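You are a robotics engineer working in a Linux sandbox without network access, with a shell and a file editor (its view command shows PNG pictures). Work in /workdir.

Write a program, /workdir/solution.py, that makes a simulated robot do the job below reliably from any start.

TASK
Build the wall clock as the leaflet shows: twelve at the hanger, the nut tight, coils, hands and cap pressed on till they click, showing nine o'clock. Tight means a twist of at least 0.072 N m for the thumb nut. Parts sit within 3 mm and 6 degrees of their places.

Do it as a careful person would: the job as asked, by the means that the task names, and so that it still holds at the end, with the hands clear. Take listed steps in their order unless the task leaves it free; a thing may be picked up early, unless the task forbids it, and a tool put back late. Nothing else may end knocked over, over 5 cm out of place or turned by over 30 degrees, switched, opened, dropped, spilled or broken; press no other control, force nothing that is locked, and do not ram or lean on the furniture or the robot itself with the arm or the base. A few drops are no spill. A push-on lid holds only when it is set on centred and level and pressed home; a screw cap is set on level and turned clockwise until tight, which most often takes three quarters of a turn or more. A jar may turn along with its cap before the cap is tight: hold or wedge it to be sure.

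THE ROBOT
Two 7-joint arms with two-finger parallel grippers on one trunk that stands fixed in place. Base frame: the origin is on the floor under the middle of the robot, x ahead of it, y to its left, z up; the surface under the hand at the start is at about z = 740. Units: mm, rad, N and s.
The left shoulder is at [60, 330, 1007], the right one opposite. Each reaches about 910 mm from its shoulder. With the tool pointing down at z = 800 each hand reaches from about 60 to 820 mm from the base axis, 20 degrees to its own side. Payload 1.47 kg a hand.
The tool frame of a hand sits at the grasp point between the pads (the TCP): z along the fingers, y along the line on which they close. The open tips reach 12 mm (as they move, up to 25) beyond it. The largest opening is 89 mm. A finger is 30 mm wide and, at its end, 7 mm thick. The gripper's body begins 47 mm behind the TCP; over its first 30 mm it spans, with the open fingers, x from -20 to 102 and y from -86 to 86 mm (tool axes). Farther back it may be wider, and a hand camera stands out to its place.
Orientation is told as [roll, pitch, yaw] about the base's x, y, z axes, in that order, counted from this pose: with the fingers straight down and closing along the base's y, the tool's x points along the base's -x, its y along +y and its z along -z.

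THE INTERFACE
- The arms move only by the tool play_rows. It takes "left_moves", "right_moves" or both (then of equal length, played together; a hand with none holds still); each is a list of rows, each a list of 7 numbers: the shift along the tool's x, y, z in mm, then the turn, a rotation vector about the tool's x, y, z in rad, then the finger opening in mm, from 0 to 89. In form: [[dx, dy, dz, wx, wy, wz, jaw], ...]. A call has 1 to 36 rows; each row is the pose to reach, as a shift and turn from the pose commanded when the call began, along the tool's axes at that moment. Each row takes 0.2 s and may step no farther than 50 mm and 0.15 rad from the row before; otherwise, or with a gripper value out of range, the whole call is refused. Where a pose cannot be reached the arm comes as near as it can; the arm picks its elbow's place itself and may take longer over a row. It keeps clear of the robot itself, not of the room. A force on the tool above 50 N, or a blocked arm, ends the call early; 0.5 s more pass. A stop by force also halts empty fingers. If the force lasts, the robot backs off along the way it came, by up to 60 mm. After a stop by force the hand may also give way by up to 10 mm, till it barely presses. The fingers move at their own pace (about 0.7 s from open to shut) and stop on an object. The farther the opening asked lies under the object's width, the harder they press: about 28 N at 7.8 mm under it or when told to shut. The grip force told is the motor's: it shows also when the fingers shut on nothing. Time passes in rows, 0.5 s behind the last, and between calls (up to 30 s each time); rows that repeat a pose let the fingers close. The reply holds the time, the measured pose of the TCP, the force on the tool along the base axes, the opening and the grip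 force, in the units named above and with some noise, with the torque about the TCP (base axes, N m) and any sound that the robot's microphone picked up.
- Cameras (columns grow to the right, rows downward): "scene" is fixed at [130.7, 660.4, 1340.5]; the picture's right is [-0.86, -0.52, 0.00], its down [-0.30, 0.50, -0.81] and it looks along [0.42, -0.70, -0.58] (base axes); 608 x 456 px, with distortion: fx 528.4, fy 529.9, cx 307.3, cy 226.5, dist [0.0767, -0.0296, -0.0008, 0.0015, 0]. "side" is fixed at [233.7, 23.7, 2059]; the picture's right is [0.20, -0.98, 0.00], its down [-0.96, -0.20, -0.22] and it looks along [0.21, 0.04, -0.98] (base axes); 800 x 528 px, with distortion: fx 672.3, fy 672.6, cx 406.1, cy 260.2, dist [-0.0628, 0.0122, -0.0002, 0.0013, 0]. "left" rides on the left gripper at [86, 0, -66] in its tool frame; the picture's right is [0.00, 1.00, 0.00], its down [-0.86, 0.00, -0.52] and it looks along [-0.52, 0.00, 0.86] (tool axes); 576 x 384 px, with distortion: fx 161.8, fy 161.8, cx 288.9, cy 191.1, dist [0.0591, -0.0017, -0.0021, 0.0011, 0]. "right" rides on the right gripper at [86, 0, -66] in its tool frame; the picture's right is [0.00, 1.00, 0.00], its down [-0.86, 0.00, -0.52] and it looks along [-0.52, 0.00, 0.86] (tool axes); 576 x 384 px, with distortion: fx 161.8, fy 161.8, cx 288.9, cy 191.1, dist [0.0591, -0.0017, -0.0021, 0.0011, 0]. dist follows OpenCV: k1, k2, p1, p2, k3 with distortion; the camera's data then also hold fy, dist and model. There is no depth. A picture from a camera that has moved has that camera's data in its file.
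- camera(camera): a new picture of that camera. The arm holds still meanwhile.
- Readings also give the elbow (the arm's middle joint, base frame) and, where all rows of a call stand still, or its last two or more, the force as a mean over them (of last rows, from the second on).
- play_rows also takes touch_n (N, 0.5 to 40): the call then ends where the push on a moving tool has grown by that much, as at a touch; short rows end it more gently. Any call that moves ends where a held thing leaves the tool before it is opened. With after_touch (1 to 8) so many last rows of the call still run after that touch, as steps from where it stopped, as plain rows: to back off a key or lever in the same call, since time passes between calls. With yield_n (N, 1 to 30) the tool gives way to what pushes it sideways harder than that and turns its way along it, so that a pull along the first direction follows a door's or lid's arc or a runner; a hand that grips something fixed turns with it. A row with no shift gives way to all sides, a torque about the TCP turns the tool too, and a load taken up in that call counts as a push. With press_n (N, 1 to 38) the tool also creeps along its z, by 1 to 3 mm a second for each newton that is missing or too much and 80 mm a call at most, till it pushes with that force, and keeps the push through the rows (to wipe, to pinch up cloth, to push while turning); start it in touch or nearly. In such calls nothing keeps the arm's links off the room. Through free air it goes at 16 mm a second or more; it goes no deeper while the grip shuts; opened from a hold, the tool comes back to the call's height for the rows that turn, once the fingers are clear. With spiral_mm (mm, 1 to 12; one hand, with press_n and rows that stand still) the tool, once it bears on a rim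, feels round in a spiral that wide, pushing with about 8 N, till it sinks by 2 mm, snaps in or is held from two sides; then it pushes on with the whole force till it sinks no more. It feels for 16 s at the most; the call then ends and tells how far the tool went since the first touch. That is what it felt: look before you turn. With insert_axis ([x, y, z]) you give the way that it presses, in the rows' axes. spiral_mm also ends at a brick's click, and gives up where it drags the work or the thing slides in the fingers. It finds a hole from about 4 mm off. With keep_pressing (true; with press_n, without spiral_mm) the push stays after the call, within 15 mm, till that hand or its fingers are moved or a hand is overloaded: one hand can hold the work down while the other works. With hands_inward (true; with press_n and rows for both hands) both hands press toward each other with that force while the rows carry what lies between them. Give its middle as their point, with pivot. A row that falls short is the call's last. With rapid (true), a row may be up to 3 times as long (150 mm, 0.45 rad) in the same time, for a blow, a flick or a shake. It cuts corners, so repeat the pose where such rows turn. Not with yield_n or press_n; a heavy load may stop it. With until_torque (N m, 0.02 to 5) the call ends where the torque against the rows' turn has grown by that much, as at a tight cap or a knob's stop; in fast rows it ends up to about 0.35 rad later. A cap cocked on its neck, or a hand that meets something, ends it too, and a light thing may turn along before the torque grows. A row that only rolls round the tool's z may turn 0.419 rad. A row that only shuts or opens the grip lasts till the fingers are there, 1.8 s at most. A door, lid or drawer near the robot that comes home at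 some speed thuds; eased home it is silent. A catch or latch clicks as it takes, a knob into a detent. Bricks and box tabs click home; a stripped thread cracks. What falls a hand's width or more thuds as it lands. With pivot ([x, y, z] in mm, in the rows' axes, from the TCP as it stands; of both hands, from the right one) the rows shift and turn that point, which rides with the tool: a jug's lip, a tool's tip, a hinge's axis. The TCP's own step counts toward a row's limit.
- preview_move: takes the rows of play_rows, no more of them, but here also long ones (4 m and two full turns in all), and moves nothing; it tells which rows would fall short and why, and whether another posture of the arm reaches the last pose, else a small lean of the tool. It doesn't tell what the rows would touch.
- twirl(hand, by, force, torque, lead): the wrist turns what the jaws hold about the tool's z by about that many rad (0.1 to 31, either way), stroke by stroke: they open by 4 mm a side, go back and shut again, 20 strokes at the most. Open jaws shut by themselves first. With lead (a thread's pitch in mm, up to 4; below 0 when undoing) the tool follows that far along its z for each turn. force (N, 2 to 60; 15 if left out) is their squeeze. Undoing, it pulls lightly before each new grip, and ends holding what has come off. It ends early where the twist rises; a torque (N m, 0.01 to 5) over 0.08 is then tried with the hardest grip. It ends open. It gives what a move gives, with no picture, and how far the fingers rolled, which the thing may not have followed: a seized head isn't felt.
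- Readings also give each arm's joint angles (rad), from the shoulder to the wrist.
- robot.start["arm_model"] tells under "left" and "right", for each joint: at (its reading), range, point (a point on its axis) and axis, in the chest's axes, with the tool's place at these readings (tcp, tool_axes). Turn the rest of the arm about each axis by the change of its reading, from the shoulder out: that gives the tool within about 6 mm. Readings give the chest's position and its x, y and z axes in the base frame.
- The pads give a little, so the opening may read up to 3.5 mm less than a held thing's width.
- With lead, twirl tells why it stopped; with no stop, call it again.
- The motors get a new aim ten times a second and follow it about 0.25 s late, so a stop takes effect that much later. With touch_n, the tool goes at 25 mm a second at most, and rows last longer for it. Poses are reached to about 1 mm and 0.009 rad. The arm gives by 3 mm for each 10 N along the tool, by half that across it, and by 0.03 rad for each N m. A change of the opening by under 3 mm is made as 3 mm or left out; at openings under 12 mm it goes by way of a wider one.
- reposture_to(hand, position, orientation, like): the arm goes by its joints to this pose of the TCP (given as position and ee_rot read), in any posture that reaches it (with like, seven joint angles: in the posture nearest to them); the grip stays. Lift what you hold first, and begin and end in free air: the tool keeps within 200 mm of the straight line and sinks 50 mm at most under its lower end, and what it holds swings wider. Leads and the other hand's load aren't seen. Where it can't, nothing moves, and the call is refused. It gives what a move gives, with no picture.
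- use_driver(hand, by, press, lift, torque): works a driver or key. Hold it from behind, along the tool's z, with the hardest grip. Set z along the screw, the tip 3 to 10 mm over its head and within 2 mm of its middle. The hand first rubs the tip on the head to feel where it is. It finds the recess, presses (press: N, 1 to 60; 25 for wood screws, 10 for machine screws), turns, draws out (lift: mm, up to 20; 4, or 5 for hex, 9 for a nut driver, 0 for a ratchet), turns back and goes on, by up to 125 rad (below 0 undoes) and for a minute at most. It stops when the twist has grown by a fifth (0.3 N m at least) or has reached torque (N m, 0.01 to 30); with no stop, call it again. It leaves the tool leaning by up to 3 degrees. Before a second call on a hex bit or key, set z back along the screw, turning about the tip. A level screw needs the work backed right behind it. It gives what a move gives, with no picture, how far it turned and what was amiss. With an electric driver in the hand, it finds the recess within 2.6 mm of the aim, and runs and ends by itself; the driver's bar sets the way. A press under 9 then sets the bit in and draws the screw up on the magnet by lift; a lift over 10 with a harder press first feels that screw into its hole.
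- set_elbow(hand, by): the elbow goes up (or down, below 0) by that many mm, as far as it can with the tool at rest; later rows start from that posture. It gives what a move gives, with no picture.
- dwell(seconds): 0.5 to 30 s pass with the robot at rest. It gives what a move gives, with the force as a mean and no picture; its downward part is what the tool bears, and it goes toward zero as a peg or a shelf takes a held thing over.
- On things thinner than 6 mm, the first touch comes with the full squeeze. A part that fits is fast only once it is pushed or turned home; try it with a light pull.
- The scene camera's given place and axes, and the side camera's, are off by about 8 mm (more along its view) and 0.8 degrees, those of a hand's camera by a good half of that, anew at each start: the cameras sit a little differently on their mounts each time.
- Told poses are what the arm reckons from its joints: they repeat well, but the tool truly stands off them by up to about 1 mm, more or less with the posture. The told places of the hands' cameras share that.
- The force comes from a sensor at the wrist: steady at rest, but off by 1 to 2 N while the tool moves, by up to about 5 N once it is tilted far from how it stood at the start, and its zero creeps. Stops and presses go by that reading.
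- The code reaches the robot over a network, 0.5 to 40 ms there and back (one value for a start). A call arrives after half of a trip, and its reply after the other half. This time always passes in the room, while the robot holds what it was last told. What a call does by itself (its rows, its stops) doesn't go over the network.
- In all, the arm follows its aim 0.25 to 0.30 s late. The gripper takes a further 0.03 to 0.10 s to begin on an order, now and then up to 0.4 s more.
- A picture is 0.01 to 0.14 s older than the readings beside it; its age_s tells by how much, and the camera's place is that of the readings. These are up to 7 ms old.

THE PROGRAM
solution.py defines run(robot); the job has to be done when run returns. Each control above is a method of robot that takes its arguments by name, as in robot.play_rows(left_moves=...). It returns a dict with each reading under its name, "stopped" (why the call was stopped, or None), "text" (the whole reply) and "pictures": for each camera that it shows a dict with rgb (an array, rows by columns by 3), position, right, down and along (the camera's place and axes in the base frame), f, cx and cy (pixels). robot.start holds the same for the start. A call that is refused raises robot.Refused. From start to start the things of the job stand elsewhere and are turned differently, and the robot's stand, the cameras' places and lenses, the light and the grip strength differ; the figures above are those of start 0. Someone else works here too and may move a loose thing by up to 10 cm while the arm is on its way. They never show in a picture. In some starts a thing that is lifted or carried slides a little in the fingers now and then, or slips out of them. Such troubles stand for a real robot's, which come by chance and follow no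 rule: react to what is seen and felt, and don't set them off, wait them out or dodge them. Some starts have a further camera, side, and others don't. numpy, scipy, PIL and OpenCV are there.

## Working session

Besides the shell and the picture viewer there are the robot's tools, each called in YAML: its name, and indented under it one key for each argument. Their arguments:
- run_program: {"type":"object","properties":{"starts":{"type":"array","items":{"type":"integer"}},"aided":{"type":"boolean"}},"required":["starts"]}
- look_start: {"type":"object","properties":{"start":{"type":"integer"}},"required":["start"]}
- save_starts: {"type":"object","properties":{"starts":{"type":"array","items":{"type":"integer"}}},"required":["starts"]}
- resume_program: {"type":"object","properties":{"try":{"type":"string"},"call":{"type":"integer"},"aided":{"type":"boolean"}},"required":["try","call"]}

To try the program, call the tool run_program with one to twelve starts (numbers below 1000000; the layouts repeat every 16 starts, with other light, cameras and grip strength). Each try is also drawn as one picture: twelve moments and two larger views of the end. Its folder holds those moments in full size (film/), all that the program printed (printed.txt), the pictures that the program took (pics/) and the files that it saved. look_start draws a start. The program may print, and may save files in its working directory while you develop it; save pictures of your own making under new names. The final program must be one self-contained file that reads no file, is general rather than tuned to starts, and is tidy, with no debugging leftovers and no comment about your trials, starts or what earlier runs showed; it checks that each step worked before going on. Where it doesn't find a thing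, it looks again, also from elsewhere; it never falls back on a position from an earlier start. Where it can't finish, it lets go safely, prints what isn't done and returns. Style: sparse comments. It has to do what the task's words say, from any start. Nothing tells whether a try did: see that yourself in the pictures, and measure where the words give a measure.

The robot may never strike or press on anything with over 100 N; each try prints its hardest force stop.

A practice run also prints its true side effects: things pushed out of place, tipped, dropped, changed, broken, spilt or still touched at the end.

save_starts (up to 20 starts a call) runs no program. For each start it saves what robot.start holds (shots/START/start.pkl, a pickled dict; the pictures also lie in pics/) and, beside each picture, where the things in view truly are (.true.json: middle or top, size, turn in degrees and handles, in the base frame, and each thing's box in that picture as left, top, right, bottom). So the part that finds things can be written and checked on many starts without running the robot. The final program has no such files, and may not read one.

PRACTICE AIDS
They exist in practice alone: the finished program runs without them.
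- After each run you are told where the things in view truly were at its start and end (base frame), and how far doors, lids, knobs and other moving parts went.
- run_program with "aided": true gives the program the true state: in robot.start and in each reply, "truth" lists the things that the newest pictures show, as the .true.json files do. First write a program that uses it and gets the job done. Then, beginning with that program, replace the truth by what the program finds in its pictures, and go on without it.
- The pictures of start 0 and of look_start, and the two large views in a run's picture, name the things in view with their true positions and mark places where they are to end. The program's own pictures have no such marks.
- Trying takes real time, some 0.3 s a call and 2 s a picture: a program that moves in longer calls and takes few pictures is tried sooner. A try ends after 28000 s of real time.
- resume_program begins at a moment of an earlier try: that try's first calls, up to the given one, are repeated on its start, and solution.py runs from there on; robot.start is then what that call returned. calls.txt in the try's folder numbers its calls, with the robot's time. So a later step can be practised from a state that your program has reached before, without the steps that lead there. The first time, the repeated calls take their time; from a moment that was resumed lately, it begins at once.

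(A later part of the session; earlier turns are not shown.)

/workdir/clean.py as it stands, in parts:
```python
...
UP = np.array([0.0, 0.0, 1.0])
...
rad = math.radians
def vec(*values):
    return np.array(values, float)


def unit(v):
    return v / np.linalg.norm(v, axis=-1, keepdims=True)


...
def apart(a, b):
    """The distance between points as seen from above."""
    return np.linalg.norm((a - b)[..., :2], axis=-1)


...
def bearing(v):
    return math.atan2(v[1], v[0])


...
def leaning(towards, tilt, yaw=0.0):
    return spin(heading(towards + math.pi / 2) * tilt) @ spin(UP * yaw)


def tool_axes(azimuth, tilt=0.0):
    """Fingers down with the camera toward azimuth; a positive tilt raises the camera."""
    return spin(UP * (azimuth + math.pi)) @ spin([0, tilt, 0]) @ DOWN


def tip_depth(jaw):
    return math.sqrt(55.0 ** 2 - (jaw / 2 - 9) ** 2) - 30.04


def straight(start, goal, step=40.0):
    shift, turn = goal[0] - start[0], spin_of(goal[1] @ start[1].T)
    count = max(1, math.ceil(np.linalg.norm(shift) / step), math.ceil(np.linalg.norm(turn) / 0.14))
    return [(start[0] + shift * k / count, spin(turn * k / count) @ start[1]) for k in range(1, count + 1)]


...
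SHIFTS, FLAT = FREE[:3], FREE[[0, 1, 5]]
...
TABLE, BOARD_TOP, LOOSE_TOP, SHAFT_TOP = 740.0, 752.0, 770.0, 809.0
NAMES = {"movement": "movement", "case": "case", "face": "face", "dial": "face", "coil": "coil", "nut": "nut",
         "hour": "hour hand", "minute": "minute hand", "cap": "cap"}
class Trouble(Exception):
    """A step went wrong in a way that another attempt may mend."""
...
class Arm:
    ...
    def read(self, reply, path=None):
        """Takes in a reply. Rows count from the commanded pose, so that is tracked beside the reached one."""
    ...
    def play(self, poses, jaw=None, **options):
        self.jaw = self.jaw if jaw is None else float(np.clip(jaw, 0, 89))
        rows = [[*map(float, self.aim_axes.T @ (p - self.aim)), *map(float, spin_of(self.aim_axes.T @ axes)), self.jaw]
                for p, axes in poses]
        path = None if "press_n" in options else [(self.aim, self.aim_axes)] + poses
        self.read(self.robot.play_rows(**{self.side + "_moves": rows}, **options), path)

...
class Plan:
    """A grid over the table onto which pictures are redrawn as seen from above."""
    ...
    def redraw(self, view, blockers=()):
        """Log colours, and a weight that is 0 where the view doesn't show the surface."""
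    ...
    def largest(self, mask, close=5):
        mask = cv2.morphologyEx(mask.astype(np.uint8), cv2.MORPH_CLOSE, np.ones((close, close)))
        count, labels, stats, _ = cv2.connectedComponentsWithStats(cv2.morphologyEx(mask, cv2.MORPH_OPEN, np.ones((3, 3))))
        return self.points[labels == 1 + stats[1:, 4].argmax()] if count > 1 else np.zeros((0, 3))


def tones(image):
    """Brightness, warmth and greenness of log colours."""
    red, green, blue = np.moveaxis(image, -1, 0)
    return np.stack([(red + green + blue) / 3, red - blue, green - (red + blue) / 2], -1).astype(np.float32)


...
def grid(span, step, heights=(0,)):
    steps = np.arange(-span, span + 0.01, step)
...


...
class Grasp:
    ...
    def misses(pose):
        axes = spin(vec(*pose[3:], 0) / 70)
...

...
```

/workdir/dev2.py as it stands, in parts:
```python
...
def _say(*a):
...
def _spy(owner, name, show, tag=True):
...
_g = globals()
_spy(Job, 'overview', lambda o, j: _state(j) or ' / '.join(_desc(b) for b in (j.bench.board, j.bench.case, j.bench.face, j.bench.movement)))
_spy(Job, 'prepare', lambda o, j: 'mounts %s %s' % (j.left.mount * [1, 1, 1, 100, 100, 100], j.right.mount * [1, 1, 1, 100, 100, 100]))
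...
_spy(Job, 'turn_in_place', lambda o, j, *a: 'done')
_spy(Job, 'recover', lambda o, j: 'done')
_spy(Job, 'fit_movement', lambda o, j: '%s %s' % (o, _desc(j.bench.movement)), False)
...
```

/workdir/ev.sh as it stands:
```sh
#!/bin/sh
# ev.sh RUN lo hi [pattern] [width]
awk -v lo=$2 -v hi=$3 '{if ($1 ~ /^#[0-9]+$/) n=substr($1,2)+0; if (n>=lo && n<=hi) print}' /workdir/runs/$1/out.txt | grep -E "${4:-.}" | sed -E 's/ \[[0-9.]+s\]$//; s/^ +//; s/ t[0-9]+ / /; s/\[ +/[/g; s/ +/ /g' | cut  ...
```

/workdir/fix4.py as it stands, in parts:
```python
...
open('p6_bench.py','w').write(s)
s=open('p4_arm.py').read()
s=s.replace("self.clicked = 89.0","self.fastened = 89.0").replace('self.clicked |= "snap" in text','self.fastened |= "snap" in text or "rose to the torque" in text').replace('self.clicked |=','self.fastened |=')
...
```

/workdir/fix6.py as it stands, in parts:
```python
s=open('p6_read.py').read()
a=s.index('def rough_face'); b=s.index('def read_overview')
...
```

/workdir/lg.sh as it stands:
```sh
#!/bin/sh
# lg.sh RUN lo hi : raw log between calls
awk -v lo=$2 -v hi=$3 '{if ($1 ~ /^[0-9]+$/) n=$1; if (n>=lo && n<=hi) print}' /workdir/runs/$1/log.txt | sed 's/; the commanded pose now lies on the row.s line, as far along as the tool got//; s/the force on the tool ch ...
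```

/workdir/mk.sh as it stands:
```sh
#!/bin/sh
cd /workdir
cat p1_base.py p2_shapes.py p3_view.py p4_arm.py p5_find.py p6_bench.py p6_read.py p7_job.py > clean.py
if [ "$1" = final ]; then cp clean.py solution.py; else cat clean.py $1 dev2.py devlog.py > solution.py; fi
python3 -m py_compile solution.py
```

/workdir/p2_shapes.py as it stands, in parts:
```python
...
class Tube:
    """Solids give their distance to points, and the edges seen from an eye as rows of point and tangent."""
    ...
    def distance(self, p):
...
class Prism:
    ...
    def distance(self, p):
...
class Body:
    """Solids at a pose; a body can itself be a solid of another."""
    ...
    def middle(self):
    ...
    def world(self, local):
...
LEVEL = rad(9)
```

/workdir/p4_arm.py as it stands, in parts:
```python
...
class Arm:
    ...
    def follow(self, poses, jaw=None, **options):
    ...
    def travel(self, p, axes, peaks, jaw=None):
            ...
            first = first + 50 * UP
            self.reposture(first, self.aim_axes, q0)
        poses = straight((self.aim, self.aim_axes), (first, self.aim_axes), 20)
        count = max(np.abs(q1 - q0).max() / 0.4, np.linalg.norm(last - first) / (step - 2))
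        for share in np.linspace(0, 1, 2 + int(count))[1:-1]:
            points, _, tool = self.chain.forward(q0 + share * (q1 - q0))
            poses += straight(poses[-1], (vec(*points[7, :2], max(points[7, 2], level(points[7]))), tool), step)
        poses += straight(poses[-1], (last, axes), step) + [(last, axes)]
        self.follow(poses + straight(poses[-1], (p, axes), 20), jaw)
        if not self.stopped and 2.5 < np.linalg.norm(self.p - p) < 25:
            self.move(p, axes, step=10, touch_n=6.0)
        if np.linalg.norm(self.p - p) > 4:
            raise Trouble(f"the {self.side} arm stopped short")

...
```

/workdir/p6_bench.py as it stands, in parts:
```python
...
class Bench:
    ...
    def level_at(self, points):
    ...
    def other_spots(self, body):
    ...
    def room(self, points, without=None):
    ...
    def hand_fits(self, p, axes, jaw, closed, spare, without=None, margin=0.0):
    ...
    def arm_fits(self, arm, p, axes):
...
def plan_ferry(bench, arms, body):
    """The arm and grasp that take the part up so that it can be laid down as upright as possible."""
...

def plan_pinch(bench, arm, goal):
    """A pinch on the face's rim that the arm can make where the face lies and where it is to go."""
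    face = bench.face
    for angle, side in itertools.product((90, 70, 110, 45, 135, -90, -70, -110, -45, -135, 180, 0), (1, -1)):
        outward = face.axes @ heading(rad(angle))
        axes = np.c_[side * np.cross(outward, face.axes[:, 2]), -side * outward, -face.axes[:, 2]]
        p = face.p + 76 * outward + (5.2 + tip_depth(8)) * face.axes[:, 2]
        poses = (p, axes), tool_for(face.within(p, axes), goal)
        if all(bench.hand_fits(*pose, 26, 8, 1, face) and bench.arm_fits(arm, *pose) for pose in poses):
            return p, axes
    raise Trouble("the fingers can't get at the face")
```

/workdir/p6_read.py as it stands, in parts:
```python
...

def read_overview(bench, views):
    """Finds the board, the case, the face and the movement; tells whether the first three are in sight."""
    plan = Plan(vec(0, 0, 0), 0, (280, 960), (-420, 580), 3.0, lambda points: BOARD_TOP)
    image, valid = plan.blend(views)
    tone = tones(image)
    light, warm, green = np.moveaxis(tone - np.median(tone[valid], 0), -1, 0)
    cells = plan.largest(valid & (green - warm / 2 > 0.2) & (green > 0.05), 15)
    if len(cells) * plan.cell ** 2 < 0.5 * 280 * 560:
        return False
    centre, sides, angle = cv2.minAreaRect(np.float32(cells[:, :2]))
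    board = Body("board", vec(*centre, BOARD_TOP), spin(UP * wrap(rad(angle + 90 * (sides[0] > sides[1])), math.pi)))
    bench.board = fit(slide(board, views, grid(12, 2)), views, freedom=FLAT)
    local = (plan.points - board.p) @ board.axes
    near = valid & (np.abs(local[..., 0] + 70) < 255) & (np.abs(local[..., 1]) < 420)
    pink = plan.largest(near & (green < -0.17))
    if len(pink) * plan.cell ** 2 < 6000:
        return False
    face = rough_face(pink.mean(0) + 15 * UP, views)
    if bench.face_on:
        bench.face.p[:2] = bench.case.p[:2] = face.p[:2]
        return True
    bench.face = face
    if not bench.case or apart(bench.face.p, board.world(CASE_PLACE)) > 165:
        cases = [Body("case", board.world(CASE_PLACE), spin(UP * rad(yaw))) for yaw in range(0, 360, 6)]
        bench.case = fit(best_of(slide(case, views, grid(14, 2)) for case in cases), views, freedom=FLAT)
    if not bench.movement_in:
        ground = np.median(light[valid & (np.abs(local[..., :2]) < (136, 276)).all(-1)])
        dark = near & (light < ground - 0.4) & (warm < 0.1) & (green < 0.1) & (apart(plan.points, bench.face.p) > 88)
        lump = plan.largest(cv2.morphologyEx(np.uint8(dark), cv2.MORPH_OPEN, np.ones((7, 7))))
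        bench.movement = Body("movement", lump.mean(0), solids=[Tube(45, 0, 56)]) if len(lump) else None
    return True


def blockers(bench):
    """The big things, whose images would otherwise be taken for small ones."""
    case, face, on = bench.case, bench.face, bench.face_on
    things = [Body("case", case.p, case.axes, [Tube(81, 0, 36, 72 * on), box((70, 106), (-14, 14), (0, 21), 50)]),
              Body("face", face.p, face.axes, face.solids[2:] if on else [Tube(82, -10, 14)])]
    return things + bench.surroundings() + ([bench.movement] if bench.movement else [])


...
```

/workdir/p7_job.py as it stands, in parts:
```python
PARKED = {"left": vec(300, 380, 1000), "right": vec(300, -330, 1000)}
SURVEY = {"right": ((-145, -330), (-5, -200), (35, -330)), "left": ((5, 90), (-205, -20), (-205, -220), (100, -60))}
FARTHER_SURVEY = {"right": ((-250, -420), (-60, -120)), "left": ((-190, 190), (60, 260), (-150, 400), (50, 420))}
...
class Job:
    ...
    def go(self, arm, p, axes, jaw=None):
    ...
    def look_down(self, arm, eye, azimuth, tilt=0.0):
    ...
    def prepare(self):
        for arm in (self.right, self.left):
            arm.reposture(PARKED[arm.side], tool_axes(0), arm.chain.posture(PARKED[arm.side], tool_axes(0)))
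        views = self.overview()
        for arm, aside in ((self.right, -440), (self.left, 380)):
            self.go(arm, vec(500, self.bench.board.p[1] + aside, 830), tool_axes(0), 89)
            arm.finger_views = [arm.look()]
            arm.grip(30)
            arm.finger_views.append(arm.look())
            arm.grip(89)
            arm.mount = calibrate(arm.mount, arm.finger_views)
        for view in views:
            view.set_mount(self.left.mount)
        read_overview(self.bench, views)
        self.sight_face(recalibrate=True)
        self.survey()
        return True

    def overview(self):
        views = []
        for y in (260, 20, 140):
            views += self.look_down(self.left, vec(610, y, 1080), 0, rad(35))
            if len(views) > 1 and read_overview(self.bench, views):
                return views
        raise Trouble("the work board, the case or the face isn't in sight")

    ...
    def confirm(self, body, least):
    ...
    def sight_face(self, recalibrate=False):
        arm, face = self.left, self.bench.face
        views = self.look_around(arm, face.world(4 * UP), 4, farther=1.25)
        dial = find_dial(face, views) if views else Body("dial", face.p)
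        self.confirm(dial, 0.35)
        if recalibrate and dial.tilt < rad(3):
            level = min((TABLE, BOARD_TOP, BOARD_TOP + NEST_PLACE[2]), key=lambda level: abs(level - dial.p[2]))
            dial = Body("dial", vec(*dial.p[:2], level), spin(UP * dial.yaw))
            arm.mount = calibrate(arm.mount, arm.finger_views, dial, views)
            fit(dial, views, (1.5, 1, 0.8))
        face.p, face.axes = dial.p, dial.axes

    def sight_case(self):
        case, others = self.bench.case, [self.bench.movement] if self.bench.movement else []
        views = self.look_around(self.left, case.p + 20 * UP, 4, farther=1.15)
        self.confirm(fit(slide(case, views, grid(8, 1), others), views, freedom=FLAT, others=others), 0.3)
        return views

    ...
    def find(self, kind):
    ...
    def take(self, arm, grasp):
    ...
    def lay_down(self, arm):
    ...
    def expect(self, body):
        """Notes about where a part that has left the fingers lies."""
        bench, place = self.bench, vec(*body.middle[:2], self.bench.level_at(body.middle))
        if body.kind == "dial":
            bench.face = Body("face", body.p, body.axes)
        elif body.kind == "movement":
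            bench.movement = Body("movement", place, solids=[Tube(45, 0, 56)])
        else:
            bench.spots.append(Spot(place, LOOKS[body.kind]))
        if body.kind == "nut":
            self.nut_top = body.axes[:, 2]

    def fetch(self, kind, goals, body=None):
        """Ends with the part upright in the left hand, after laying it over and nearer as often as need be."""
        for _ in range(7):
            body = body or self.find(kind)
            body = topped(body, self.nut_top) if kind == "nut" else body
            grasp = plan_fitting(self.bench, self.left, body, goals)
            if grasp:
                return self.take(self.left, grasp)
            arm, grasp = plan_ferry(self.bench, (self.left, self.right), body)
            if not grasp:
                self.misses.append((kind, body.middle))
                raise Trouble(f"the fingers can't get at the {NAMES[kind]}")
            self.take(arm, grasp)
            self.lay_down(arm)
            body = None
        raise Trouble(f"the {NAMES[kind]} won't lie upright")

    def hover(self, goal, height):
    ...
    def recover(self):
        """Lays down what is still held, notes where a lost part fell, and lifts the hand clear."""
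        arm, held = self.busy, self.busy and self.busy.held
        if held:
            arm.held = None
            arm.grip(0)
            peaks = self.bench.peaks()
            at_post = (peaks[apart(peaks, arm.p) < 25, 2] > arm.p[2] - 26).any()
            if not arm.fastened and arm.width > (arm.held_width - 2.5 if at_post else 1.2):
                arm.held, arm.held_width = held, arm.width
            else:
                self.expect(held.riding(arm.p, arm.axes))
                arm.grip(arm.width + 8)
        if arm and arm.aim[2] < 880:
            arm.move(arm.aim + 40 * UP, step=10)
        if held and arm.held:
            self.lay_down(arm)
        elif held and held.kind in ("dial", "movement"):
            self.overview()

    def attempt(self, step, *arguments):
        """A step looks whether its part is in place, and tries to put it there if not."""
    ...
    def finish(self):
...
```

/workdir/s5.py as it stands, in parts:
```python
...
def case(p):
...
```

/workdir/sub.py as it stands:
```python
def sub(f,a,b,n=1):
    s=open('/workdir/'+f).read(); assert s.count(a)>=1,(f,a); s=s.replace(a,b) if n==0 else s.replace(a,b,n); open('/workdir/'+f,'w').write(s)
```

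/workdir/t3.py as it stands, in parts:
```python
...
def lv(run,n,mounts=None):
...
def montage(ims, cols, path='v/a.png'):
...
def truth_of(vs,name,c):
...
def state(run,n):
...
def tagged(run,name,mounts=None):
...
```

View /workdir/v/a.png

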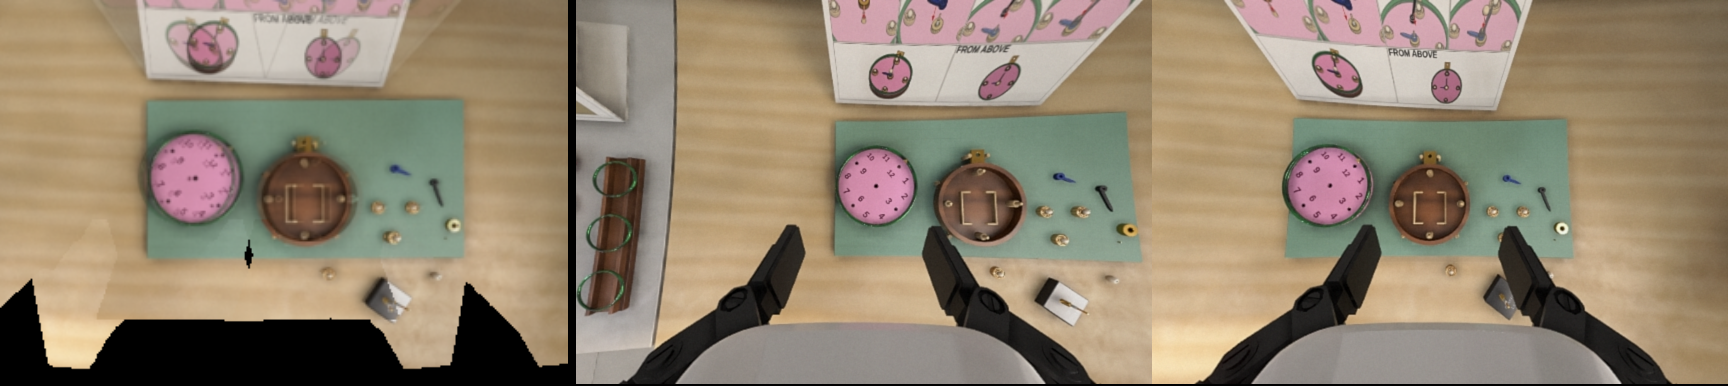

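```bash
cd /workdir && python3 - <<'EOF'
from sub import sub
sub('p6_read.py','''    if not bench.movement_in:
        ground = np.median(light[valid & (np.abs(local[..., :2]) < (136, 276)).all(-1)])
        dark = near & (light < ground - 0.4) & (warm < 0.1) & (green < 0.1) & (apart(plan.points, bench.face.p) > 88)
        lump = plan.largest(cv2.morphologyEx(np.uint8(dark), cv2.MORPH_OPEN, np.ones((7, 7))))
        bench.movement = Body("movement", lump.mean(0), solids=[Tube(45, 0, 56)]) if len(lump) else None
    return True
''','''    lump = () if bench.movement_in else grey_lump(bench, plan, views, near)
    if len(lump):
        bench.movement = rough_movement(lump.mean(0))
    return True


def rough_movement(place):
    return Body("movement", place, solids=[Tube(45, 0, 56)])


def grey_lump(bench, plan, views, near):
    """The movement is black but glossy, so it is told by being darker than, or of another hue than, all that it may lie on."""
    on_board, on_face = bench.board.distance(plan.points - UP) < 0, apart(plan.points, bench.face.p) < 88
    surfaces = on_board, near & ~on_board, apart(plan.points, bench.case.p) < 75, on_face
    odd = np.zeros(near.shape, bool)
    for view in views:
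        image, weight = plan.redraw(view)
        tone = tones(image)
        usual = vec(*[np.median(tone[surface & (weight > 0)], 0) for surface in surfaces if weight[surface].any()])
        hue = np.linalg.norm((tone[..., None, 1:] - usual[:, 1:]) * (1, 1.6), axis=-1)
        odd |= near & (weight > 0) & (hue + 0.3 * np.maximum(usual[:, 0] - tone[..., :1] - 0.4, 0) > 0.25).all(-1)
    odd &= np.abs(apart(plan.points, bench.face.p) - 78) > 10
    return plan.largest(cv2.morphologyEx(np.uint8(odd), cv2.MORPH_OPEN, np.ones((7, 7))))
''')
sub('p6_read.py','''    light, warm, green = np.moveaxis(tone - np.median(tone[valid], 0), -1, 0)
    cells''','''    _, warm, green = np.moveaxis(tone - np.median(tone[valid], 0), -1, 0)
    cells''')
sub('p6_read.py','''    near = valid & (np.abs(local[..., 0] + 70) < 255) & (np.abs(local[..., 1]) < 420)''','''    near = valid & (np.abs(local[..., 0] + 70) < 245) & (np.abs(local[..., 1]) < 420)''')
sub('p7_job.py','bench.movement = Body("movement", place, solids=[Tube(45, 0, 56)])','bench.movement = rough_movement(place)')
EOF
cat > s27.py <<'EOF'
exec(open('/workdir/t3.py').read())
ims=[]
_l=Plan.largest
def L(s,mask,close=5):
    global last; last=mask; return _l(s,mask,close)
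Plan.largest=L
for run in sys.argv[1:]:
  run=os.path.basename(run.rstrip('/'))
  if not glob.glob(f'runs/{run}/s0*.pkl'): continue
  for key,ns in tagged(run,'overview').items():
    b,m=state(run,ns[-1]); vs=[lv(run,k,m) for k in ns]
    if b.face_on or b.movement_in: continue
    b.movement=None
    ok=read_overview(b,vs); t=truth_of(vs,'clock movement',vs[0].tcp)
    n,lab,st,_=cv2.connectedComponentsWithStats(np.uint8(last))
    print(run,ns,ok,None if b.movement is None or t is None else (b.movement.p-t['centre'])[:2].round(),sorted(st[1:,4].tolist(),reverse=True)[:4],t and t['tilt'])
EOF
python3 s27.py runs/01[6-9]* runs/020*
```

```text
016_start0 [4, 6] True [ 7. -6.] [398, 134] 0
016_start0 [126, 128] True [ 3. -9.] [456, 133] 146
016_start0 [148, 150] True [  4. -10.] [442, 132] 146
016_start1 [4, 6] True [ 2. -6.] [370, 124] 0
016_start1 [95, 97] True [ 276. -237.] [124] 0
016_start1 [115, 117] True [ 276. -237.] [125] 0
016_start2 [4, 6] True [ 5. -6.] [410, 137] 0
016_start3 [4, 6] True [6. 0.] [422, 95] 0
016_start4 [4, 6] True [ 3. -4.] [389, 131] 0
016_start7 [4, 6] True [ 5. -3.] [424, 117] 0
018_start0 [4, 6] True [ 11. -11.] [433, 158] 0
018_start1 [4, 6] True [ 2. -2.] [356, 182, 113] 0
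018_start1 [32, 34] True [-2. -4.] [332, 125] 0
018_start1 [38, 40] True [-1. -4.] [324, 123] 0
018_start1 [66, 68] True [-2. -4.] [324, 135] 0
018_start1 [72, 74] True [-2. -4.] [331, 125] 0
018_start1 [100, 102] True [ 2. -7.] [399, 123] 0
018_start1 [106, 108] True [ 2. -6.] [391, 124] 0
018_start1 [134, 136] True [ 2. -7.] [405, 135] 0
018_start1 [140, 142] True [ 2. -6.] [371, 123] 0
018_start1 [168, 170] True [ 2. -6.] [381, 124] 0
018_start1 [174, 176] True [ 2. -5.] [381, 128] 0
018_start1 [202, 204] True [ 2. -6.] [388, 128] 0
018_start1 [208, 210] True [ 2. -6.] [382, 128] 0
018_start1 [236, 238] True [ 2. -6.] [378, 130] 0
018_start1 [242, 244] True [ 3. -7.] [382, 123] 0
018_start1 [270, 272] True [ 2. -6.] [400, 132] 0
018_start1 [276, 278] True [ 3. -7.] [390, 132] 0
018_start1 [304, 306] True [ 1. -6.] [372, 124] 0
018_start1 [310, 312] True [ 1. -6.] [382, 134] 0
018_start1 [338, 340] True [ 2. -7.] [395, 128] 0
018_start1 [344, 346] True [ 2. -7.] [398, 126] 0
018_start1 [372, 374] True [-2. -4.] [334, 135] 0
018_start1 [378, 380] True [ 2. -7.] [396, 128] 0
018_start1 [406, 408] True [ 2. -6.] [389, 124] 0
018_start1 [412, 414] True [ 2. -6.] [374, 132] 0
018_start1 [440, 442] True [ 2. -6.] [390, 134] 0
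018_start1 [446, 448] True [ 2. -6.] [371, 131] 0
018_start1 [474, 476] True [-2. -4.] [333, 128] 0
018_start2 [4, 6] True [-3. -1.] [402, 105] 0
018_start2 [34, 36] True [ 5. -5.] [405, 132] 0
018_start2 [40, 42] True [ 5. -5.] [406, 131] 0
018_start2 [70, 72] True [ 5. -5.] [409, 124] 0
018_start2 [76, 78] True [ 5. -5.] [411, 134] 0
018_start2 [106, 108] True [ 5. -5.] [397, 132] 0
018_start2 [112, 114] True [ 5. -5.] [397, 133] 0
018_start2 [142, 144] True [ 6. -5.] [417, 123] 0
018_start2 [148, 150] True [ 5. -5.] [412, 124] 0
018_start2 [178, 180] True [ 5. -5.] [413, 133] 0
018_start2 [184, 186] True [ 5. -5.] [408, 131] 0
018_start2 [214, 216] True [ 5. -5.] [406, 124] 0
018_start2 [220, 222] True [ 5. -5.] [413, 132] 0
018_start2 [250, 252] True [ 5. -6.] [416, 144] 0
018_start2 [256, 258] True [ 5. -5.] [407, 132] 0
019_start0 [4, 6] True [ 10. -11.] [435, 158] 0
019_start1 [4, 6] True [ 2. -2.] [360, 113, 84] 0
019_start1 [90, 92] True [ 4. -2.] [363, 125] 0
019_start2 [4, 6] True [-3.  1.] [386, 112] 0
020_start11 [4, 6] True [-1.  2.] [401, 107] 0
020_start11 [120, 122] True [12. 19.] [141, 119] 0
020_start11 [135, 137] True [275. 141.] [125, 99] 0
020_start11 [139, 141] True [275. 141.] [120, 98] 0
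020_start11 [143, 145] True [278. 141.] [121, 99] 0
020_start3 [4, 6] True [8. 3.] [417, 106] 0
020_start3 [80, 82] True [8. 6.] [211, 102] 0
020_start4 [4, 6] True [ 5. -6.] [380, 124] 0
020_start5 [4, 6] True [ 2. -9.] [428, 112] 0
020_start6 [4, 6] True [-3. -3.] [377, 112] 0
020_start7 [4, 6] True [ 7. -7.] [455, 133] 0
```

```bash
cd /workdir && cat > s26.py <<'EOF'
exec(open('/workdir/t3.py').read())
ims=[]
for a in sys.argv[1:]:
    run,n=a.split(':'); n=int(n)
    G=tagged(run,'overview'); key=min(G,key=lambda k:abs(G[k][-1]-n)); b,m=state(run,G[key][-1]); vs=[lv(run,k,m) for k in G[key]]
    plan = Plan(vec(0, 0, 0), 0, (280, 960), (-420, 580), 3.0, lambda points: BOARD_TOP)
    local=(plan.points-b.board.p)@b.board.axes
    near = (np.abs(local[..., 0] + 70) < 245) & (np.abs(local[..., 1]) < 420)
    on_board, on_face = b.board.distance(plan.points - UP) < 0, apart(plan.points, b.face.p) < 88
    surfaces = on_board, near & ~on_board, apart(plan.points, b.case.p) < 75, on_face
    t=truth_of(vs,'clock movement',vs[0].tcp); c=np.array(t['centre']); k=apart(plan.points,c)<15
    for view in vs:
        image, weight = plan.redraw(view); tone=tones(image)
        usual = vec(*[np.median(tone[surface & (weight > 0)], 0) for surface in surfaces if weight[surface].any()])
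        hue = np.linalg.norm((tone[..., None, 1:] - usual[:, 1:]) * (1, 1.6), axis=-1)
        val=(hue + 0.3 * np.maximum(usual[:, 0] - tone[..., :1] - 0.4, 0)).min(-1)*near*(weight>0)
        print(a,usual.tolist().__repr__()[:0],usual.round(2).tolist(),np.median(tone[k],0),np.median(val[k]))
        ims+=[(np.exp(image)[::-1,::-1]-12)*(weight>0)[::-1,::-1,None],np.repeat(val[::-1,::-1,None]*500,3,2)]
montage(ims,4)
EOF
python3 s26.py 020_start11:137 020_start3:82 016_start1:97
```

```text
020_start11:137  [[4.93, -0.02, 0.13], [5.1, 0.39, 0.05], [4.53, 0.45, -0.04], [5.13, 0.19, -0.27]] [5.22 0.07 0.  ] 0.23216768996782247
020_start11:137  [[4.9, -0.01, 0.14], [5.09, 0.38, 0.05], [4.3, 0.63, -0.04], [5.1, 0.18, -0.28]] [4.6  0.09 0.  ] 0.24839114297028414
020_start3:82  [[5.03, -0.11, 0.18], [5.19, 0.31, 0.08], [4.37, 0.52, 0.0], [5.21, 0.09, -0.23]] [ 4.19 -0.05  0.02] 0.3713970955205655
020_start3:82  [[4.85, -0.1, 0.19], [5.2, 0.31, 0.08], [4.23, 0.53, 0.0], [5.29, 0.07, -0.23]] [3.96 0.19 0.06] 0.0
016_start1:97  [[5.12, -0.05, 0.16], [5.27, 0.38, 0.06], [4.47, 0.57, -0.03], [5.28, 0.17, -0.26]] [ 5.32  0.08 -0.02] 0.0
016_start1:97  [[4.99, -0.04, 0.15], [5.28, 0.37, 0.06], [4.45, 0.47, -0.04], [5.31, 0.13, -0.23]] [ 4.7   0.09 -0.01] 0.0
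```

View /workdir/v/a.png

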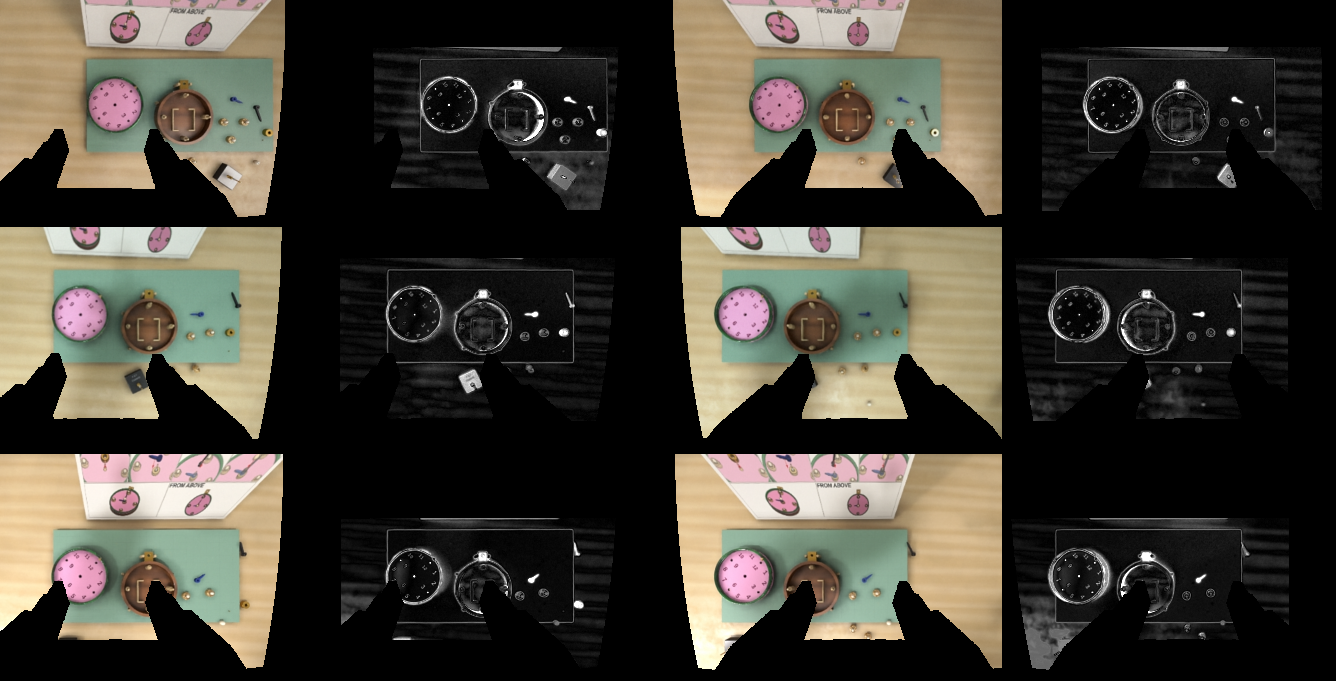

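```bash
cd /workdir && python3 - <<'EOF'
from sub import sub
s=open('p6_read.py').read()
a=s.index('def grey_lump'); b=s.index('def blockers')
s=s[:a]+'''def grey_lump(bench, plan, views, near):
    """The movement is black but glossy, so it is told by being darker than, or of another hue than, all that it may lie on."""
    points, total, count = plan.points, 0, 1e-9
    on_board, from_face = bench.board.distance(points - UP) < 0, apart(points, bench.face.p)
    surfaces = on_board, near & ~on_board, apart(points, bench.case.p) < 75, from_face < 75
    for view in views:
        image, weight = plan.redraw(view)
        tone, shown = tones(image), (weight > 0) & (image.max(-1) < math.log(260))
        usual = vec(*[np.median(tone[surface & shown], 0) for surface in surfaces if shown[surface].any()]).reshape(-1, 3)
        hue = np.linalg.norm((tone[..., None, 1:] - usual[:, 1:]) * (1, 1.6), axis=-1)
        odd = (hue + 0.3 * np.maximum(usual[:, 0] - tone[..., :1] - 0.4, 0)).min(-1, initial=0.35)
        total, count = total + odd * shown, count + shown
    lump = near & (total / count > 0.19) & (abs(from_face - 78) > 8) & (apart(points, bench.case.world(vec(90, 0, 0))) > 22)
    return plan.largest(cv2.morphologyEx(np.uint8(lump), cv2.MORPH_OPEN, np.ones((7, 7))))


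'''+s[b:]
open('p6_read.py','w').write(s)
sub('p6_read.py','def read_overview(bench, views):','def read_overview(bench, views, ignored=()):')
sub('p6_read.py','''    lump = () if bench.movement_in else''','''    for place in ignored:
        near &= apart(plan.points, place) > 45
    lump = () if bench.movement_in else''')
sub('p7_job.py','''    def overview(self):
        views = []
        for y in (260, 20, 140):
            views += self.look_down(self.left, vec(610, y, 1080), 0, rad(35))
            if len(views) > 1 and read_overview(self.bench, views):
                return views
''','''    def overview(self, least=2, ignored=()):
        views = []
        for count, (x, y) in enumerate(OVERVIEW, 1):
            views += self.look_down(self.left, vec(x, y, 1080), 0, rad(35))
            if count >= least and read_overview(self.bench, views, ignored):
                return views
''')
sub('p7_job.py','SURVEY = {"right"','OVERVIEW = ((610, 260), (610, 20), (490, -130), (470, 90), (490, 330))\nSURVEY = {"right"')
sub('p7_job.py','''                self.overview()
            elif sweep:''','''                self.overview(len(OVERVIEW), [place for missed, place in self.misses if missed == kind and sweep == 2])
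            elif sweep:''')
sub('p7_job.py','''        elif held and held.kind in ("dial", "movement"):
            self.overview()''','''        elif held and held.kind in ("dial", "movement"):
            self.overview(len(OVERVIEW))''')
sub('p7_job.py','freedom=FLAT, others=others), 0.3)','freedom=FLAT, others=others), 0.2)')
sub('p7_job.py','self.confirm(dial, 0.35)','self.confirm(dial, 0.28)')
sub('dev2.py',"_spy(Job, 'overview', lambda o, j:","_spy(Job, 'overview', lambda o, j, *a:")
EOF
python3 s27.py runs/016* runs/019* runs/020* runs/018_start0; ./ev.sh 020_start5 62 76 . 200; ./lg.sh 020_start5 69 73 420 | grep -v '>>>'
```

```text
016_start0 [4, 6] True [ 5. -4.] [398] 0
016_start0 [126, 128] True [  4. -14.] [415] 146
016_start0 [148, 150] True [  4. -14.] [408] 146
016_start1 [4, 6] True [ 2. -4.] [335] 0
016_start1 [95, 97] True None [] 0
016_start1 [115, 117] True None [] 0
016_start2 [4, 6] True [ 6. -4.] [374] 0
016_start3 [4, 6] True [ 6. -0.] [388] 0
016_start4 [4, 6] True [ 5. -1.] [360] 0
016_start7 [4, 6] True [ 4. -2.] [412] 0
019_start0 [4, 6] True [ 8. -9.] [366] 0
019_start1 [4, 6] True [ 3. -1.] [338, 171, 119, 70] 0
019_start1 [90, 92] True [ 3. -3.] [362] 0
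019_start2 [4, 6] True [-3.  0.] [393] 0
020_start11 [4, 6] True [1. 6.] [322] 0
020_start11 [120, 122] True [11.  5.] [246] 0
020_start11 [135, 137] True [11.  5.] [253] 0
020_start11 [139, 141] True [9. 4.] [262] 0
020_start11 [143, 145] True [11.  3.] [270] 0
020_start3 [4, 6] True [5. 2.] [348] 0
020_start3 [80, 82] True [3. 1.] [298] 0
020_start4 [4, 6] True [ 4. -1.] [302] 0
020_start5 [4, 6] True [ 2. -8.] [370] 0
020_start6 [4, 6] True [-3. -1.] [360] 0
020_start7 [4, 6] True [ 8. -5.] [395] 0
018_start0 [4, 6] True [ 8. -7.] [384] 0
#67 locate movement p[754.4 -25.5 752. ] yaw 131.5 tilt 0 sc 0.54 | err [-0.3 1.5 0.3] T0 dyaw 0.5
#67 examine movement at [744. -32. 760.] -> movement p[754.4 -25.5 752. ] yaw 131.5 tilt 0 sc 0.54 | err [-0.3 1.5 0.3] T0 dyaw 0.5
#67 plan_fitting None
#67 plan_ferry left az 135 lean 15 x_up -0.26 pt [4. 0. 19.7] jaw 20
Once more, as the left arm stopped short
#73 recover done
69 reposture_to hand=right position=[687.89, -10.02, 895.0] orientation=[0.0, 0.0, -0.37] -> 149.5 [687.7, -9.8, 895.7] [0.0, 0.002, -0.377] [0.3, 0.5, -0.2] [-0.07, 0.04, -0.01] 88.6 0.0 []
70 right=(31, [243.66, -439.88, -104.8, -0.0, -0.0, 2.77, 89.0]) -> 156.3 [300.2, -329.7, 999.7] [-0.003, 0.004, 3.142] [0.2, 0.3, 0.3] [-0.04, 0.03, 0.0] 88.6 0.0 []
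71 left=(33, [453.38, 404.77, 168.41, -0.31, -0.13, -2.34, 20.0]) -> 164.0 [754.4, -25.0, 835.2] [0.005, -0.267, -0.787] [0.8, -0.1, 1.5] [0.03, 0.11, -0.01] 20.5 0.0 []
72 left=(1, [1.81, -0.36, 3.24, 0.0, 0.01, -0.0, 20.0]) touch_n=6.0 -> 165.0 [752.4, -24.1, 827.7] [-0.007, -0.257, -0.786] [0.1, -0.5, -0.1] [0.07, 0.0, 0.02] 20.5 0.1 []
73 left=(4, [-10.17, -0.27, -38.69, 0.0, 0.0, 0.0, 20.0]) -> 166.5 [750.8, -24.0, 868.2] [-0.005, -0.256, -0.785] [0.3, -0.4, 0.0] [0.05, 0.03, 0.01] 20.5 0.0 []
```

```bash
cd /workdir && python3 - <<'EOF'
from sub import sub
sub('p4_arm.py','self.follow(poses + straight(poses[-1], (p, axes), 20), jaw)','self.follow(poses + straight(poses[-1], (p, axes), 20) + [(p, axes)] * 2, jaw)')
EOF
./ev.sh 020_start7 530 1000 'examine|plan_ferry|plan_fitting az|plan_laying|Once|seize|lower' 175 | sed 's/ sc 0.00.*//; s/examine cap at//' | head -120
```

```text
#543  [548. -36. 752.] -> cap p[541.2 -29.4 762.8] yaw 59.1 tilt 165 sc 0.62 | err [0.5 -0.1 -0.7] T155
#543 plan_ferry left az 120 lean 0 x_up 0.00 pt [-11.5 -0. 19.9] jaw 25
#547 seize left width 12.5
#548 plan_laying [532.8 -34.1 775.8] z_axis [0.93 -0.11 -0.34] -> cap p[542.7 -35.3 759.2] yaw -93.9 tilt 95
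Once more, as the cap slipped in the fingers
#569  [540. -27. 752.] -> None
#607  [593. 41. 752.] -> cap p[594.2 43.5 760.7] yaw -46.1 tilt 120 sc 0.67 | err [-0.2 0.3 -0.2] T109
#607 plan_ferry left az 60 lean 70 x_up 0.94 pt [-11.5 -0. 22.9] jaw 25
#613 seize left width 12.7
#614 plan_laying [577.1 -0.1 781.1] z_axis [-0.22 0.14 -0.97] -> cap p[565. 7.6 757.6] yaw -97.3 tilt 35
Once more, as the cap slipped in the fingers
#640  [563. 9. 752.] -> cap p[581.4 -11.8 760.8] yaw -15.0 tilt 120 sc 0.58 | err [0.2 0.1 -0. ] T131
#640 plan_ferry left az 80 lean 0 x_up 0.00 pt [-11.5 0. 19.9] jaw 25
#646 seize left width 12.7
#647 plan_laying [562.9 -5.1 776.1] z_axis [0.94 -0.05 -0.34] -> cap p[573.8 -5.7 755.2] yaw -86.6 tilt 50
#649 lower short 0.2 foot [574.4 -6.2 755. ] F [-0.7 -0.9 -1. ]
#667  [578. -6. 752.] -> cap p[587.2 -6.7 763. ] yaw 180.0 tilt 165 sc 0.69 | err [-0.3 0.3 -0.5] T155
#667 plan_ferry left az -0 lean 0 x_up 0.00 pt [-11.5 -0. 19.9] jaw 25
#673 seize left width 12.7
#674 plan_laying [580.1 -12.5 776.5] z_axis [0.83 0.44 -0.34] -> cap p[588.2 -8.2 759. ] yaw -152.9 tilt 95
#676 lower short 0.0 foot [587.9 -8.2 758.5] F [0. -0.7 -0.7]
#694  [592. -6. 752.] -> cap p[590.4 -7. 759.2] yaw -73.6 tilt 105 sc 0.63 | err [-0.2 0.2 -0.2] T109
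#694 plan_ferry left az 36 lean 0 x_up 0.00 pt [-11.5 0. 21.4] jaw 25
#698 seize left width 12.7
#699 plan_laying [578.3 -13.4 776.5] z_axis [0.83 0.44 -0.34] -> cap p[590.1 -7.2 754.4] yaw -13.8 tilt 35
#701 lower short 0.1 foot [589.7 -7.6 754. ] F [-0.3 -0.6 -0.4]
#721  [592. -6. 752.] -> cap p[608.6 3.8 762.9] yaw -59.1 tilt 165 sc 0.61 | err [0.9 0.5 -0.6] T155
#721 plan_ferry left az -120 lean 0 x_up 0.00 pt [-11.5 0. 19.9] jaw 25
#726 seize left width 12.7
#727 plan_laying [579.6 -12.7 775.8] z_axis [0.83 0.44 -0.34] -> cap p[588.2 -8.1 759. ] yaw 114.6 tilt 95
#730 lower short -0.1 foot [588.6 -8.1 758.4] F [-0.4 -0.5 0.4]
#748  [593. -6. 752.] -> cap p[590.2 -7.4 759.5] yaw -110.5 tilt 105 sc 0.65 | err [0.5 0.3 0. ] T109
#748 plan_ferry left az 18 lean 0 x_up 0.00 pt [-11.5 0. 19.9] jaw 25
#754 seize left width 12.7
#755 plan_laying [579.7 -12.7 776.5] z_axis [0.83 0.44 -0.34] -> cap p[590.1 -7.2 754.4] yaw 6.0 tilt 35
#757 lower short -0.1 foot [590.3 -7.4 753.8] F [-0.3 -0.6 -0.8]
#775  [593. -6. 752.] -> cap p[615.2 3.8 761.9] yaw -151.3 tilt 135 sc 0.57 | err [0.3 -0. -0.1] T131
#775 plan_ferry left az -168 lean 0 x_up 0.00 pt [-11.5 0. 19.9] jaw 25
#780 seize left width 12.7
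#781 plan_laying [580. -12.5 776.2] z_axis [0.83 0.44 -0.34] -> cap p[588.6 -8. 756.3] yaw -179.2 tilt 65
#786 lower short -0.0 foot [588.8 -7.9 755.8] F [-0.3 -1. -0.5]
#806  [593. -6. 752.] -> cap p[593.4 -2.3 755.3] yaw 5.0 tilt 60 sc 0.50 | err [-0.7 -0.1 0.2] T70
#806 plan_ferry left az -80 lean 0 x_up 0.00 pt [-11.5 -0. 21.4] jaw 25
#811 seize left width 12.7
#812 plan_laying [580. -20.1 778.6] z_axis [0.86 -0.05 -0.5 ] -> cap p[592.7 -20.8 753. ] yaw 76.7 tilt 0
#814 lower short 0.4 foot [592.2 -21.2 752.9] F [-0.9 -1.1 -0.5]
Once more, as the cap won't lie upright
#837  [592. -21. 752.] -> cap p[596.1 -24. 759.5] yaw 46.6 tilt 105 sc 0.59 | err [-0.2 0.5 0. ] T109
#837 plan_ferry left az 126 lean 0 x_up 0.00 pt [-11.5 0. 19.9] jaw 25
#842 seize left width 12.7
#843 plan_laying [580. -12.5 776.3] z_axis [0.83 0.44 -0.34] -> cap p[590.1 -7.2 754.3] yaw -93.1 tilt 35
#845 lower short 0.5 foot [590. -7.1 754.3] F [-0.5 -0.9 -0.6]
#865  [593. -6. 752.] -> cap p[601.8 -0.8 762.4] yaw -104.0 tilt 150 sc 0.66 | err [0.1 -0.1 -0.5] T155
#865 plan_ferry left az 36 lean 0 x_up 0.00 pt [-11.5 0. 19.9] jaw 25
#869 seize left width 12.5
#870 plan_laying [579.5 -12.8 775.8] z_axis [0.83 0.44 -0.34] -> cap p[588.3 -8.1 756.9] yaw -48.9 tilt 80
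#872 lower short 0.4 foot [588. -8.3 756.7] F [-0.4 -0.8 -0.3]
#892  [592. -6. 752.] -> cap p[590.9 -5.3 761.9] yaw -74.5 tilt 135 sc 0.69 | err [0.6 0.7 -0.1] T131
#892 plan_ferry left az 48 lean 0 x_up 0.00 pt [-11.5 0. 19.9] jaw 25
#896 seize left width 12.7
#897 plan_laying [579.6 -12.7 775.8] z_axis [0.83 0.44 -0.34] -> cap p[588.6 -8. 756.2] yaw -41.4 tilt 65
#899 lower short 0.3 foot [588.5 -7.7 756. ] F [-0.9 -0.3 1. ]
#919  [593. -6. 752.] -> cap p[593. -5.8 759.2] yaw -73.6 tilt 105 sc 0.64 | err [0.4 0.4 -0.3] T109
#919 plan_ferry left az 36 lean 0 x_up 0.00 pt [-11.5 0. 21.4] jaw 25
#923 seize left width 12.7
#924 plan_laying [578.2 -13.4 776.6] z_axis [0.83 0.44 -0.34] -> cap p[590.1 -7.2 754.4] yaw -13.8 tilt 35
#926 lower short 0.1 foot [590. -7.9 754.1] F [-0.6 -0.5 1.4]
#946  [593. -7. 752.] -> cap p[616.3 6.9 760.7] yaw -123.9 tilt 120 sc 0.56 | err [-0.4 0.2 -0.1] T109
#946 plan_ferry left az 20 lean 70 x_up 0.94 pt [-10. -0. 24.4] jaw 25
#950 seize left width 12.5
#951 plan_laying [608.2 2.4 781.7] z_axis [-0.3 -0.16 -0.94] -> cap p[594.9 -4.7 757.8] yaw 4.9 tilt 30
#955 lower short 0.3 foot [594.6 -4.3 757.5] F [-0.9 -0.3 0.2]
#973  [592. -5. 752.] -> cap p[593.4 -3.8 752. ] yaw -13.2 tilt 0 sc 0.57 | err [-0.6 0.2 -0.3] T0
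#973 plan_fitting az -30 lean 0 x_up 0.00 pt [0. 0. 21.5] jaw 25
#979 seize left width 12.5
#984 lower short 3.0 foot [606.9 142.5 805.9] F [-0.6 -0.5 0.7]
```

```bash
cd /workdir && python3 - <<'EOF'
from sub import sub
sub('p6_bench.py','''def plan_pinch(''','''def plan_rolling(bench, arms, cap):
    """The arm, and the line along which its finger tips roll the round cap over onto its foot."""
    way, length, level = unit(cap.axes[:, 2] * vec(-1, -1, 0)), 6.3 * cap.tilt, bench.level_at(cap.middle)
    track = vec(*cap.middle[:2], level + 12) + np.linspace(0, length + 8, 6)[:, None] * way
    if (bench.level_at(track[:, None] + grid(3, 3)) != level).any() or bench.room(track, cap).min() < 7:
        return None
    start = vec(*(cap.middle - way * length / 2)[:2], level + 9 + tip_depth(4))
    line = start + np.linspace(0, 2 * length, 17)[:, None] * way
    for arm, side in itertools.product(arms, (1, -1)):
        axes = tool_axes(bearing(side * way))
        if all(bench.hand_fits(p, axes, 4, 4, 1, cap) and bench.arm_fits(arm, p, axes) for p in line[::4]):
            return arm, line, axes
    return None


def plan_pinch(''')
sub('p7_job.py','''    def fetch(self''','''    def roll(self, cap, arm, line, axes):
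        self.go(arm, line[0] + 14 * UP, axes, 4)
        down, up = (np.outer(heights, UP) for heights in ((10, 7, 5, 3.5, 2, 1, 0), (0, 1, 2, 4, 8, 16, 30)))
        arm.play([(p, axes) for p in (*(line[0] + down), *line, *(line[-1] + up))], touch_n=14.0)
        self.bench.spots = self.bench.other_spots(cap)
        self.expect(Body("cap", line.mean(0) + (line[-1] - line[0]) / 4))

    def fetch(self''')
sub('p7_job.py','''            arm, grasp = plan_ferry(self.bench, (self.left, self.right), body)
            if not grasp:
                self.misses.append((kind, body.middle))
                raise Trouble(f"the fingers can't get at the {NAMES[kind]}")
            self.take(arm, grasp)
            self.lay_down(arm)
            body = None
        raise Trouble(f"the {NAMES[kind]} won't lie upright")
''','''            rolling = kind == "cap" and body.tilt > LEVEL and plan_rolling(self.bench, (self.left, self.right), body)
            if rolling:
                self.roll(body, *rolling)
            else:
                self.ferry(body)
            body = None
        raise Trouble(f"the {NAMES[kind]} won't lie upright")

    def ferry(self, body):
        arm, grasp = plan_ferry(self.bench, (self.left, self.right), body)
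        if not grasp:
            self.misses.append((body.kind, body.middle))
            raise Trouble(f"the fingers can't get at the {NAMES[body.kind]}")
        self.take(arm, grasp)
        self.lay_down(arm)
''')
sub('dev2.py',"_spy(Job, 'recover'","_spy(Job, 'roll', lambda o, j, c, a, l, x: '%s %s -> %s stopped %s' % (a.side, l[0].round(1), l[-1].round(1), a.stopped))\n_spy(Job, 'recover'")
EOF
cat > x1.py <<'EOF'


def run(robot):
    job = Job(robot)
    job.attempt(job.prepare)
    rng = np.random.default_rng(1)
    for k in range(9):
        try:
            cap = job.find("cap")
            if cap.tilt < LEVEL:
                for _ in range(30):
                    fake = Body("cap", cap.p, leaning(rng.uniform(0, 6.28), rad(rng.uniform(70, 175))))
                    fake.p = fake.p + cap.middle - fake.middle
                    plan = plan_rolling(job.bench, (job.left, job.right), fake)
                    if plan: break
                _say('mess up', math.degrees(fake.tilt))
                job.roll(fake, *plan)
            else:
                plan = plan_rolling(job.bench, (job.left, job.right), cap)
                if plan: job.roll(cap, *plan)
                else: job.ferry(cap)
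        except Trouble as t:
            print(t); job.recover()
    job.finish()
EOF
./mk.sh x1.py
```

```text
(no output)
```

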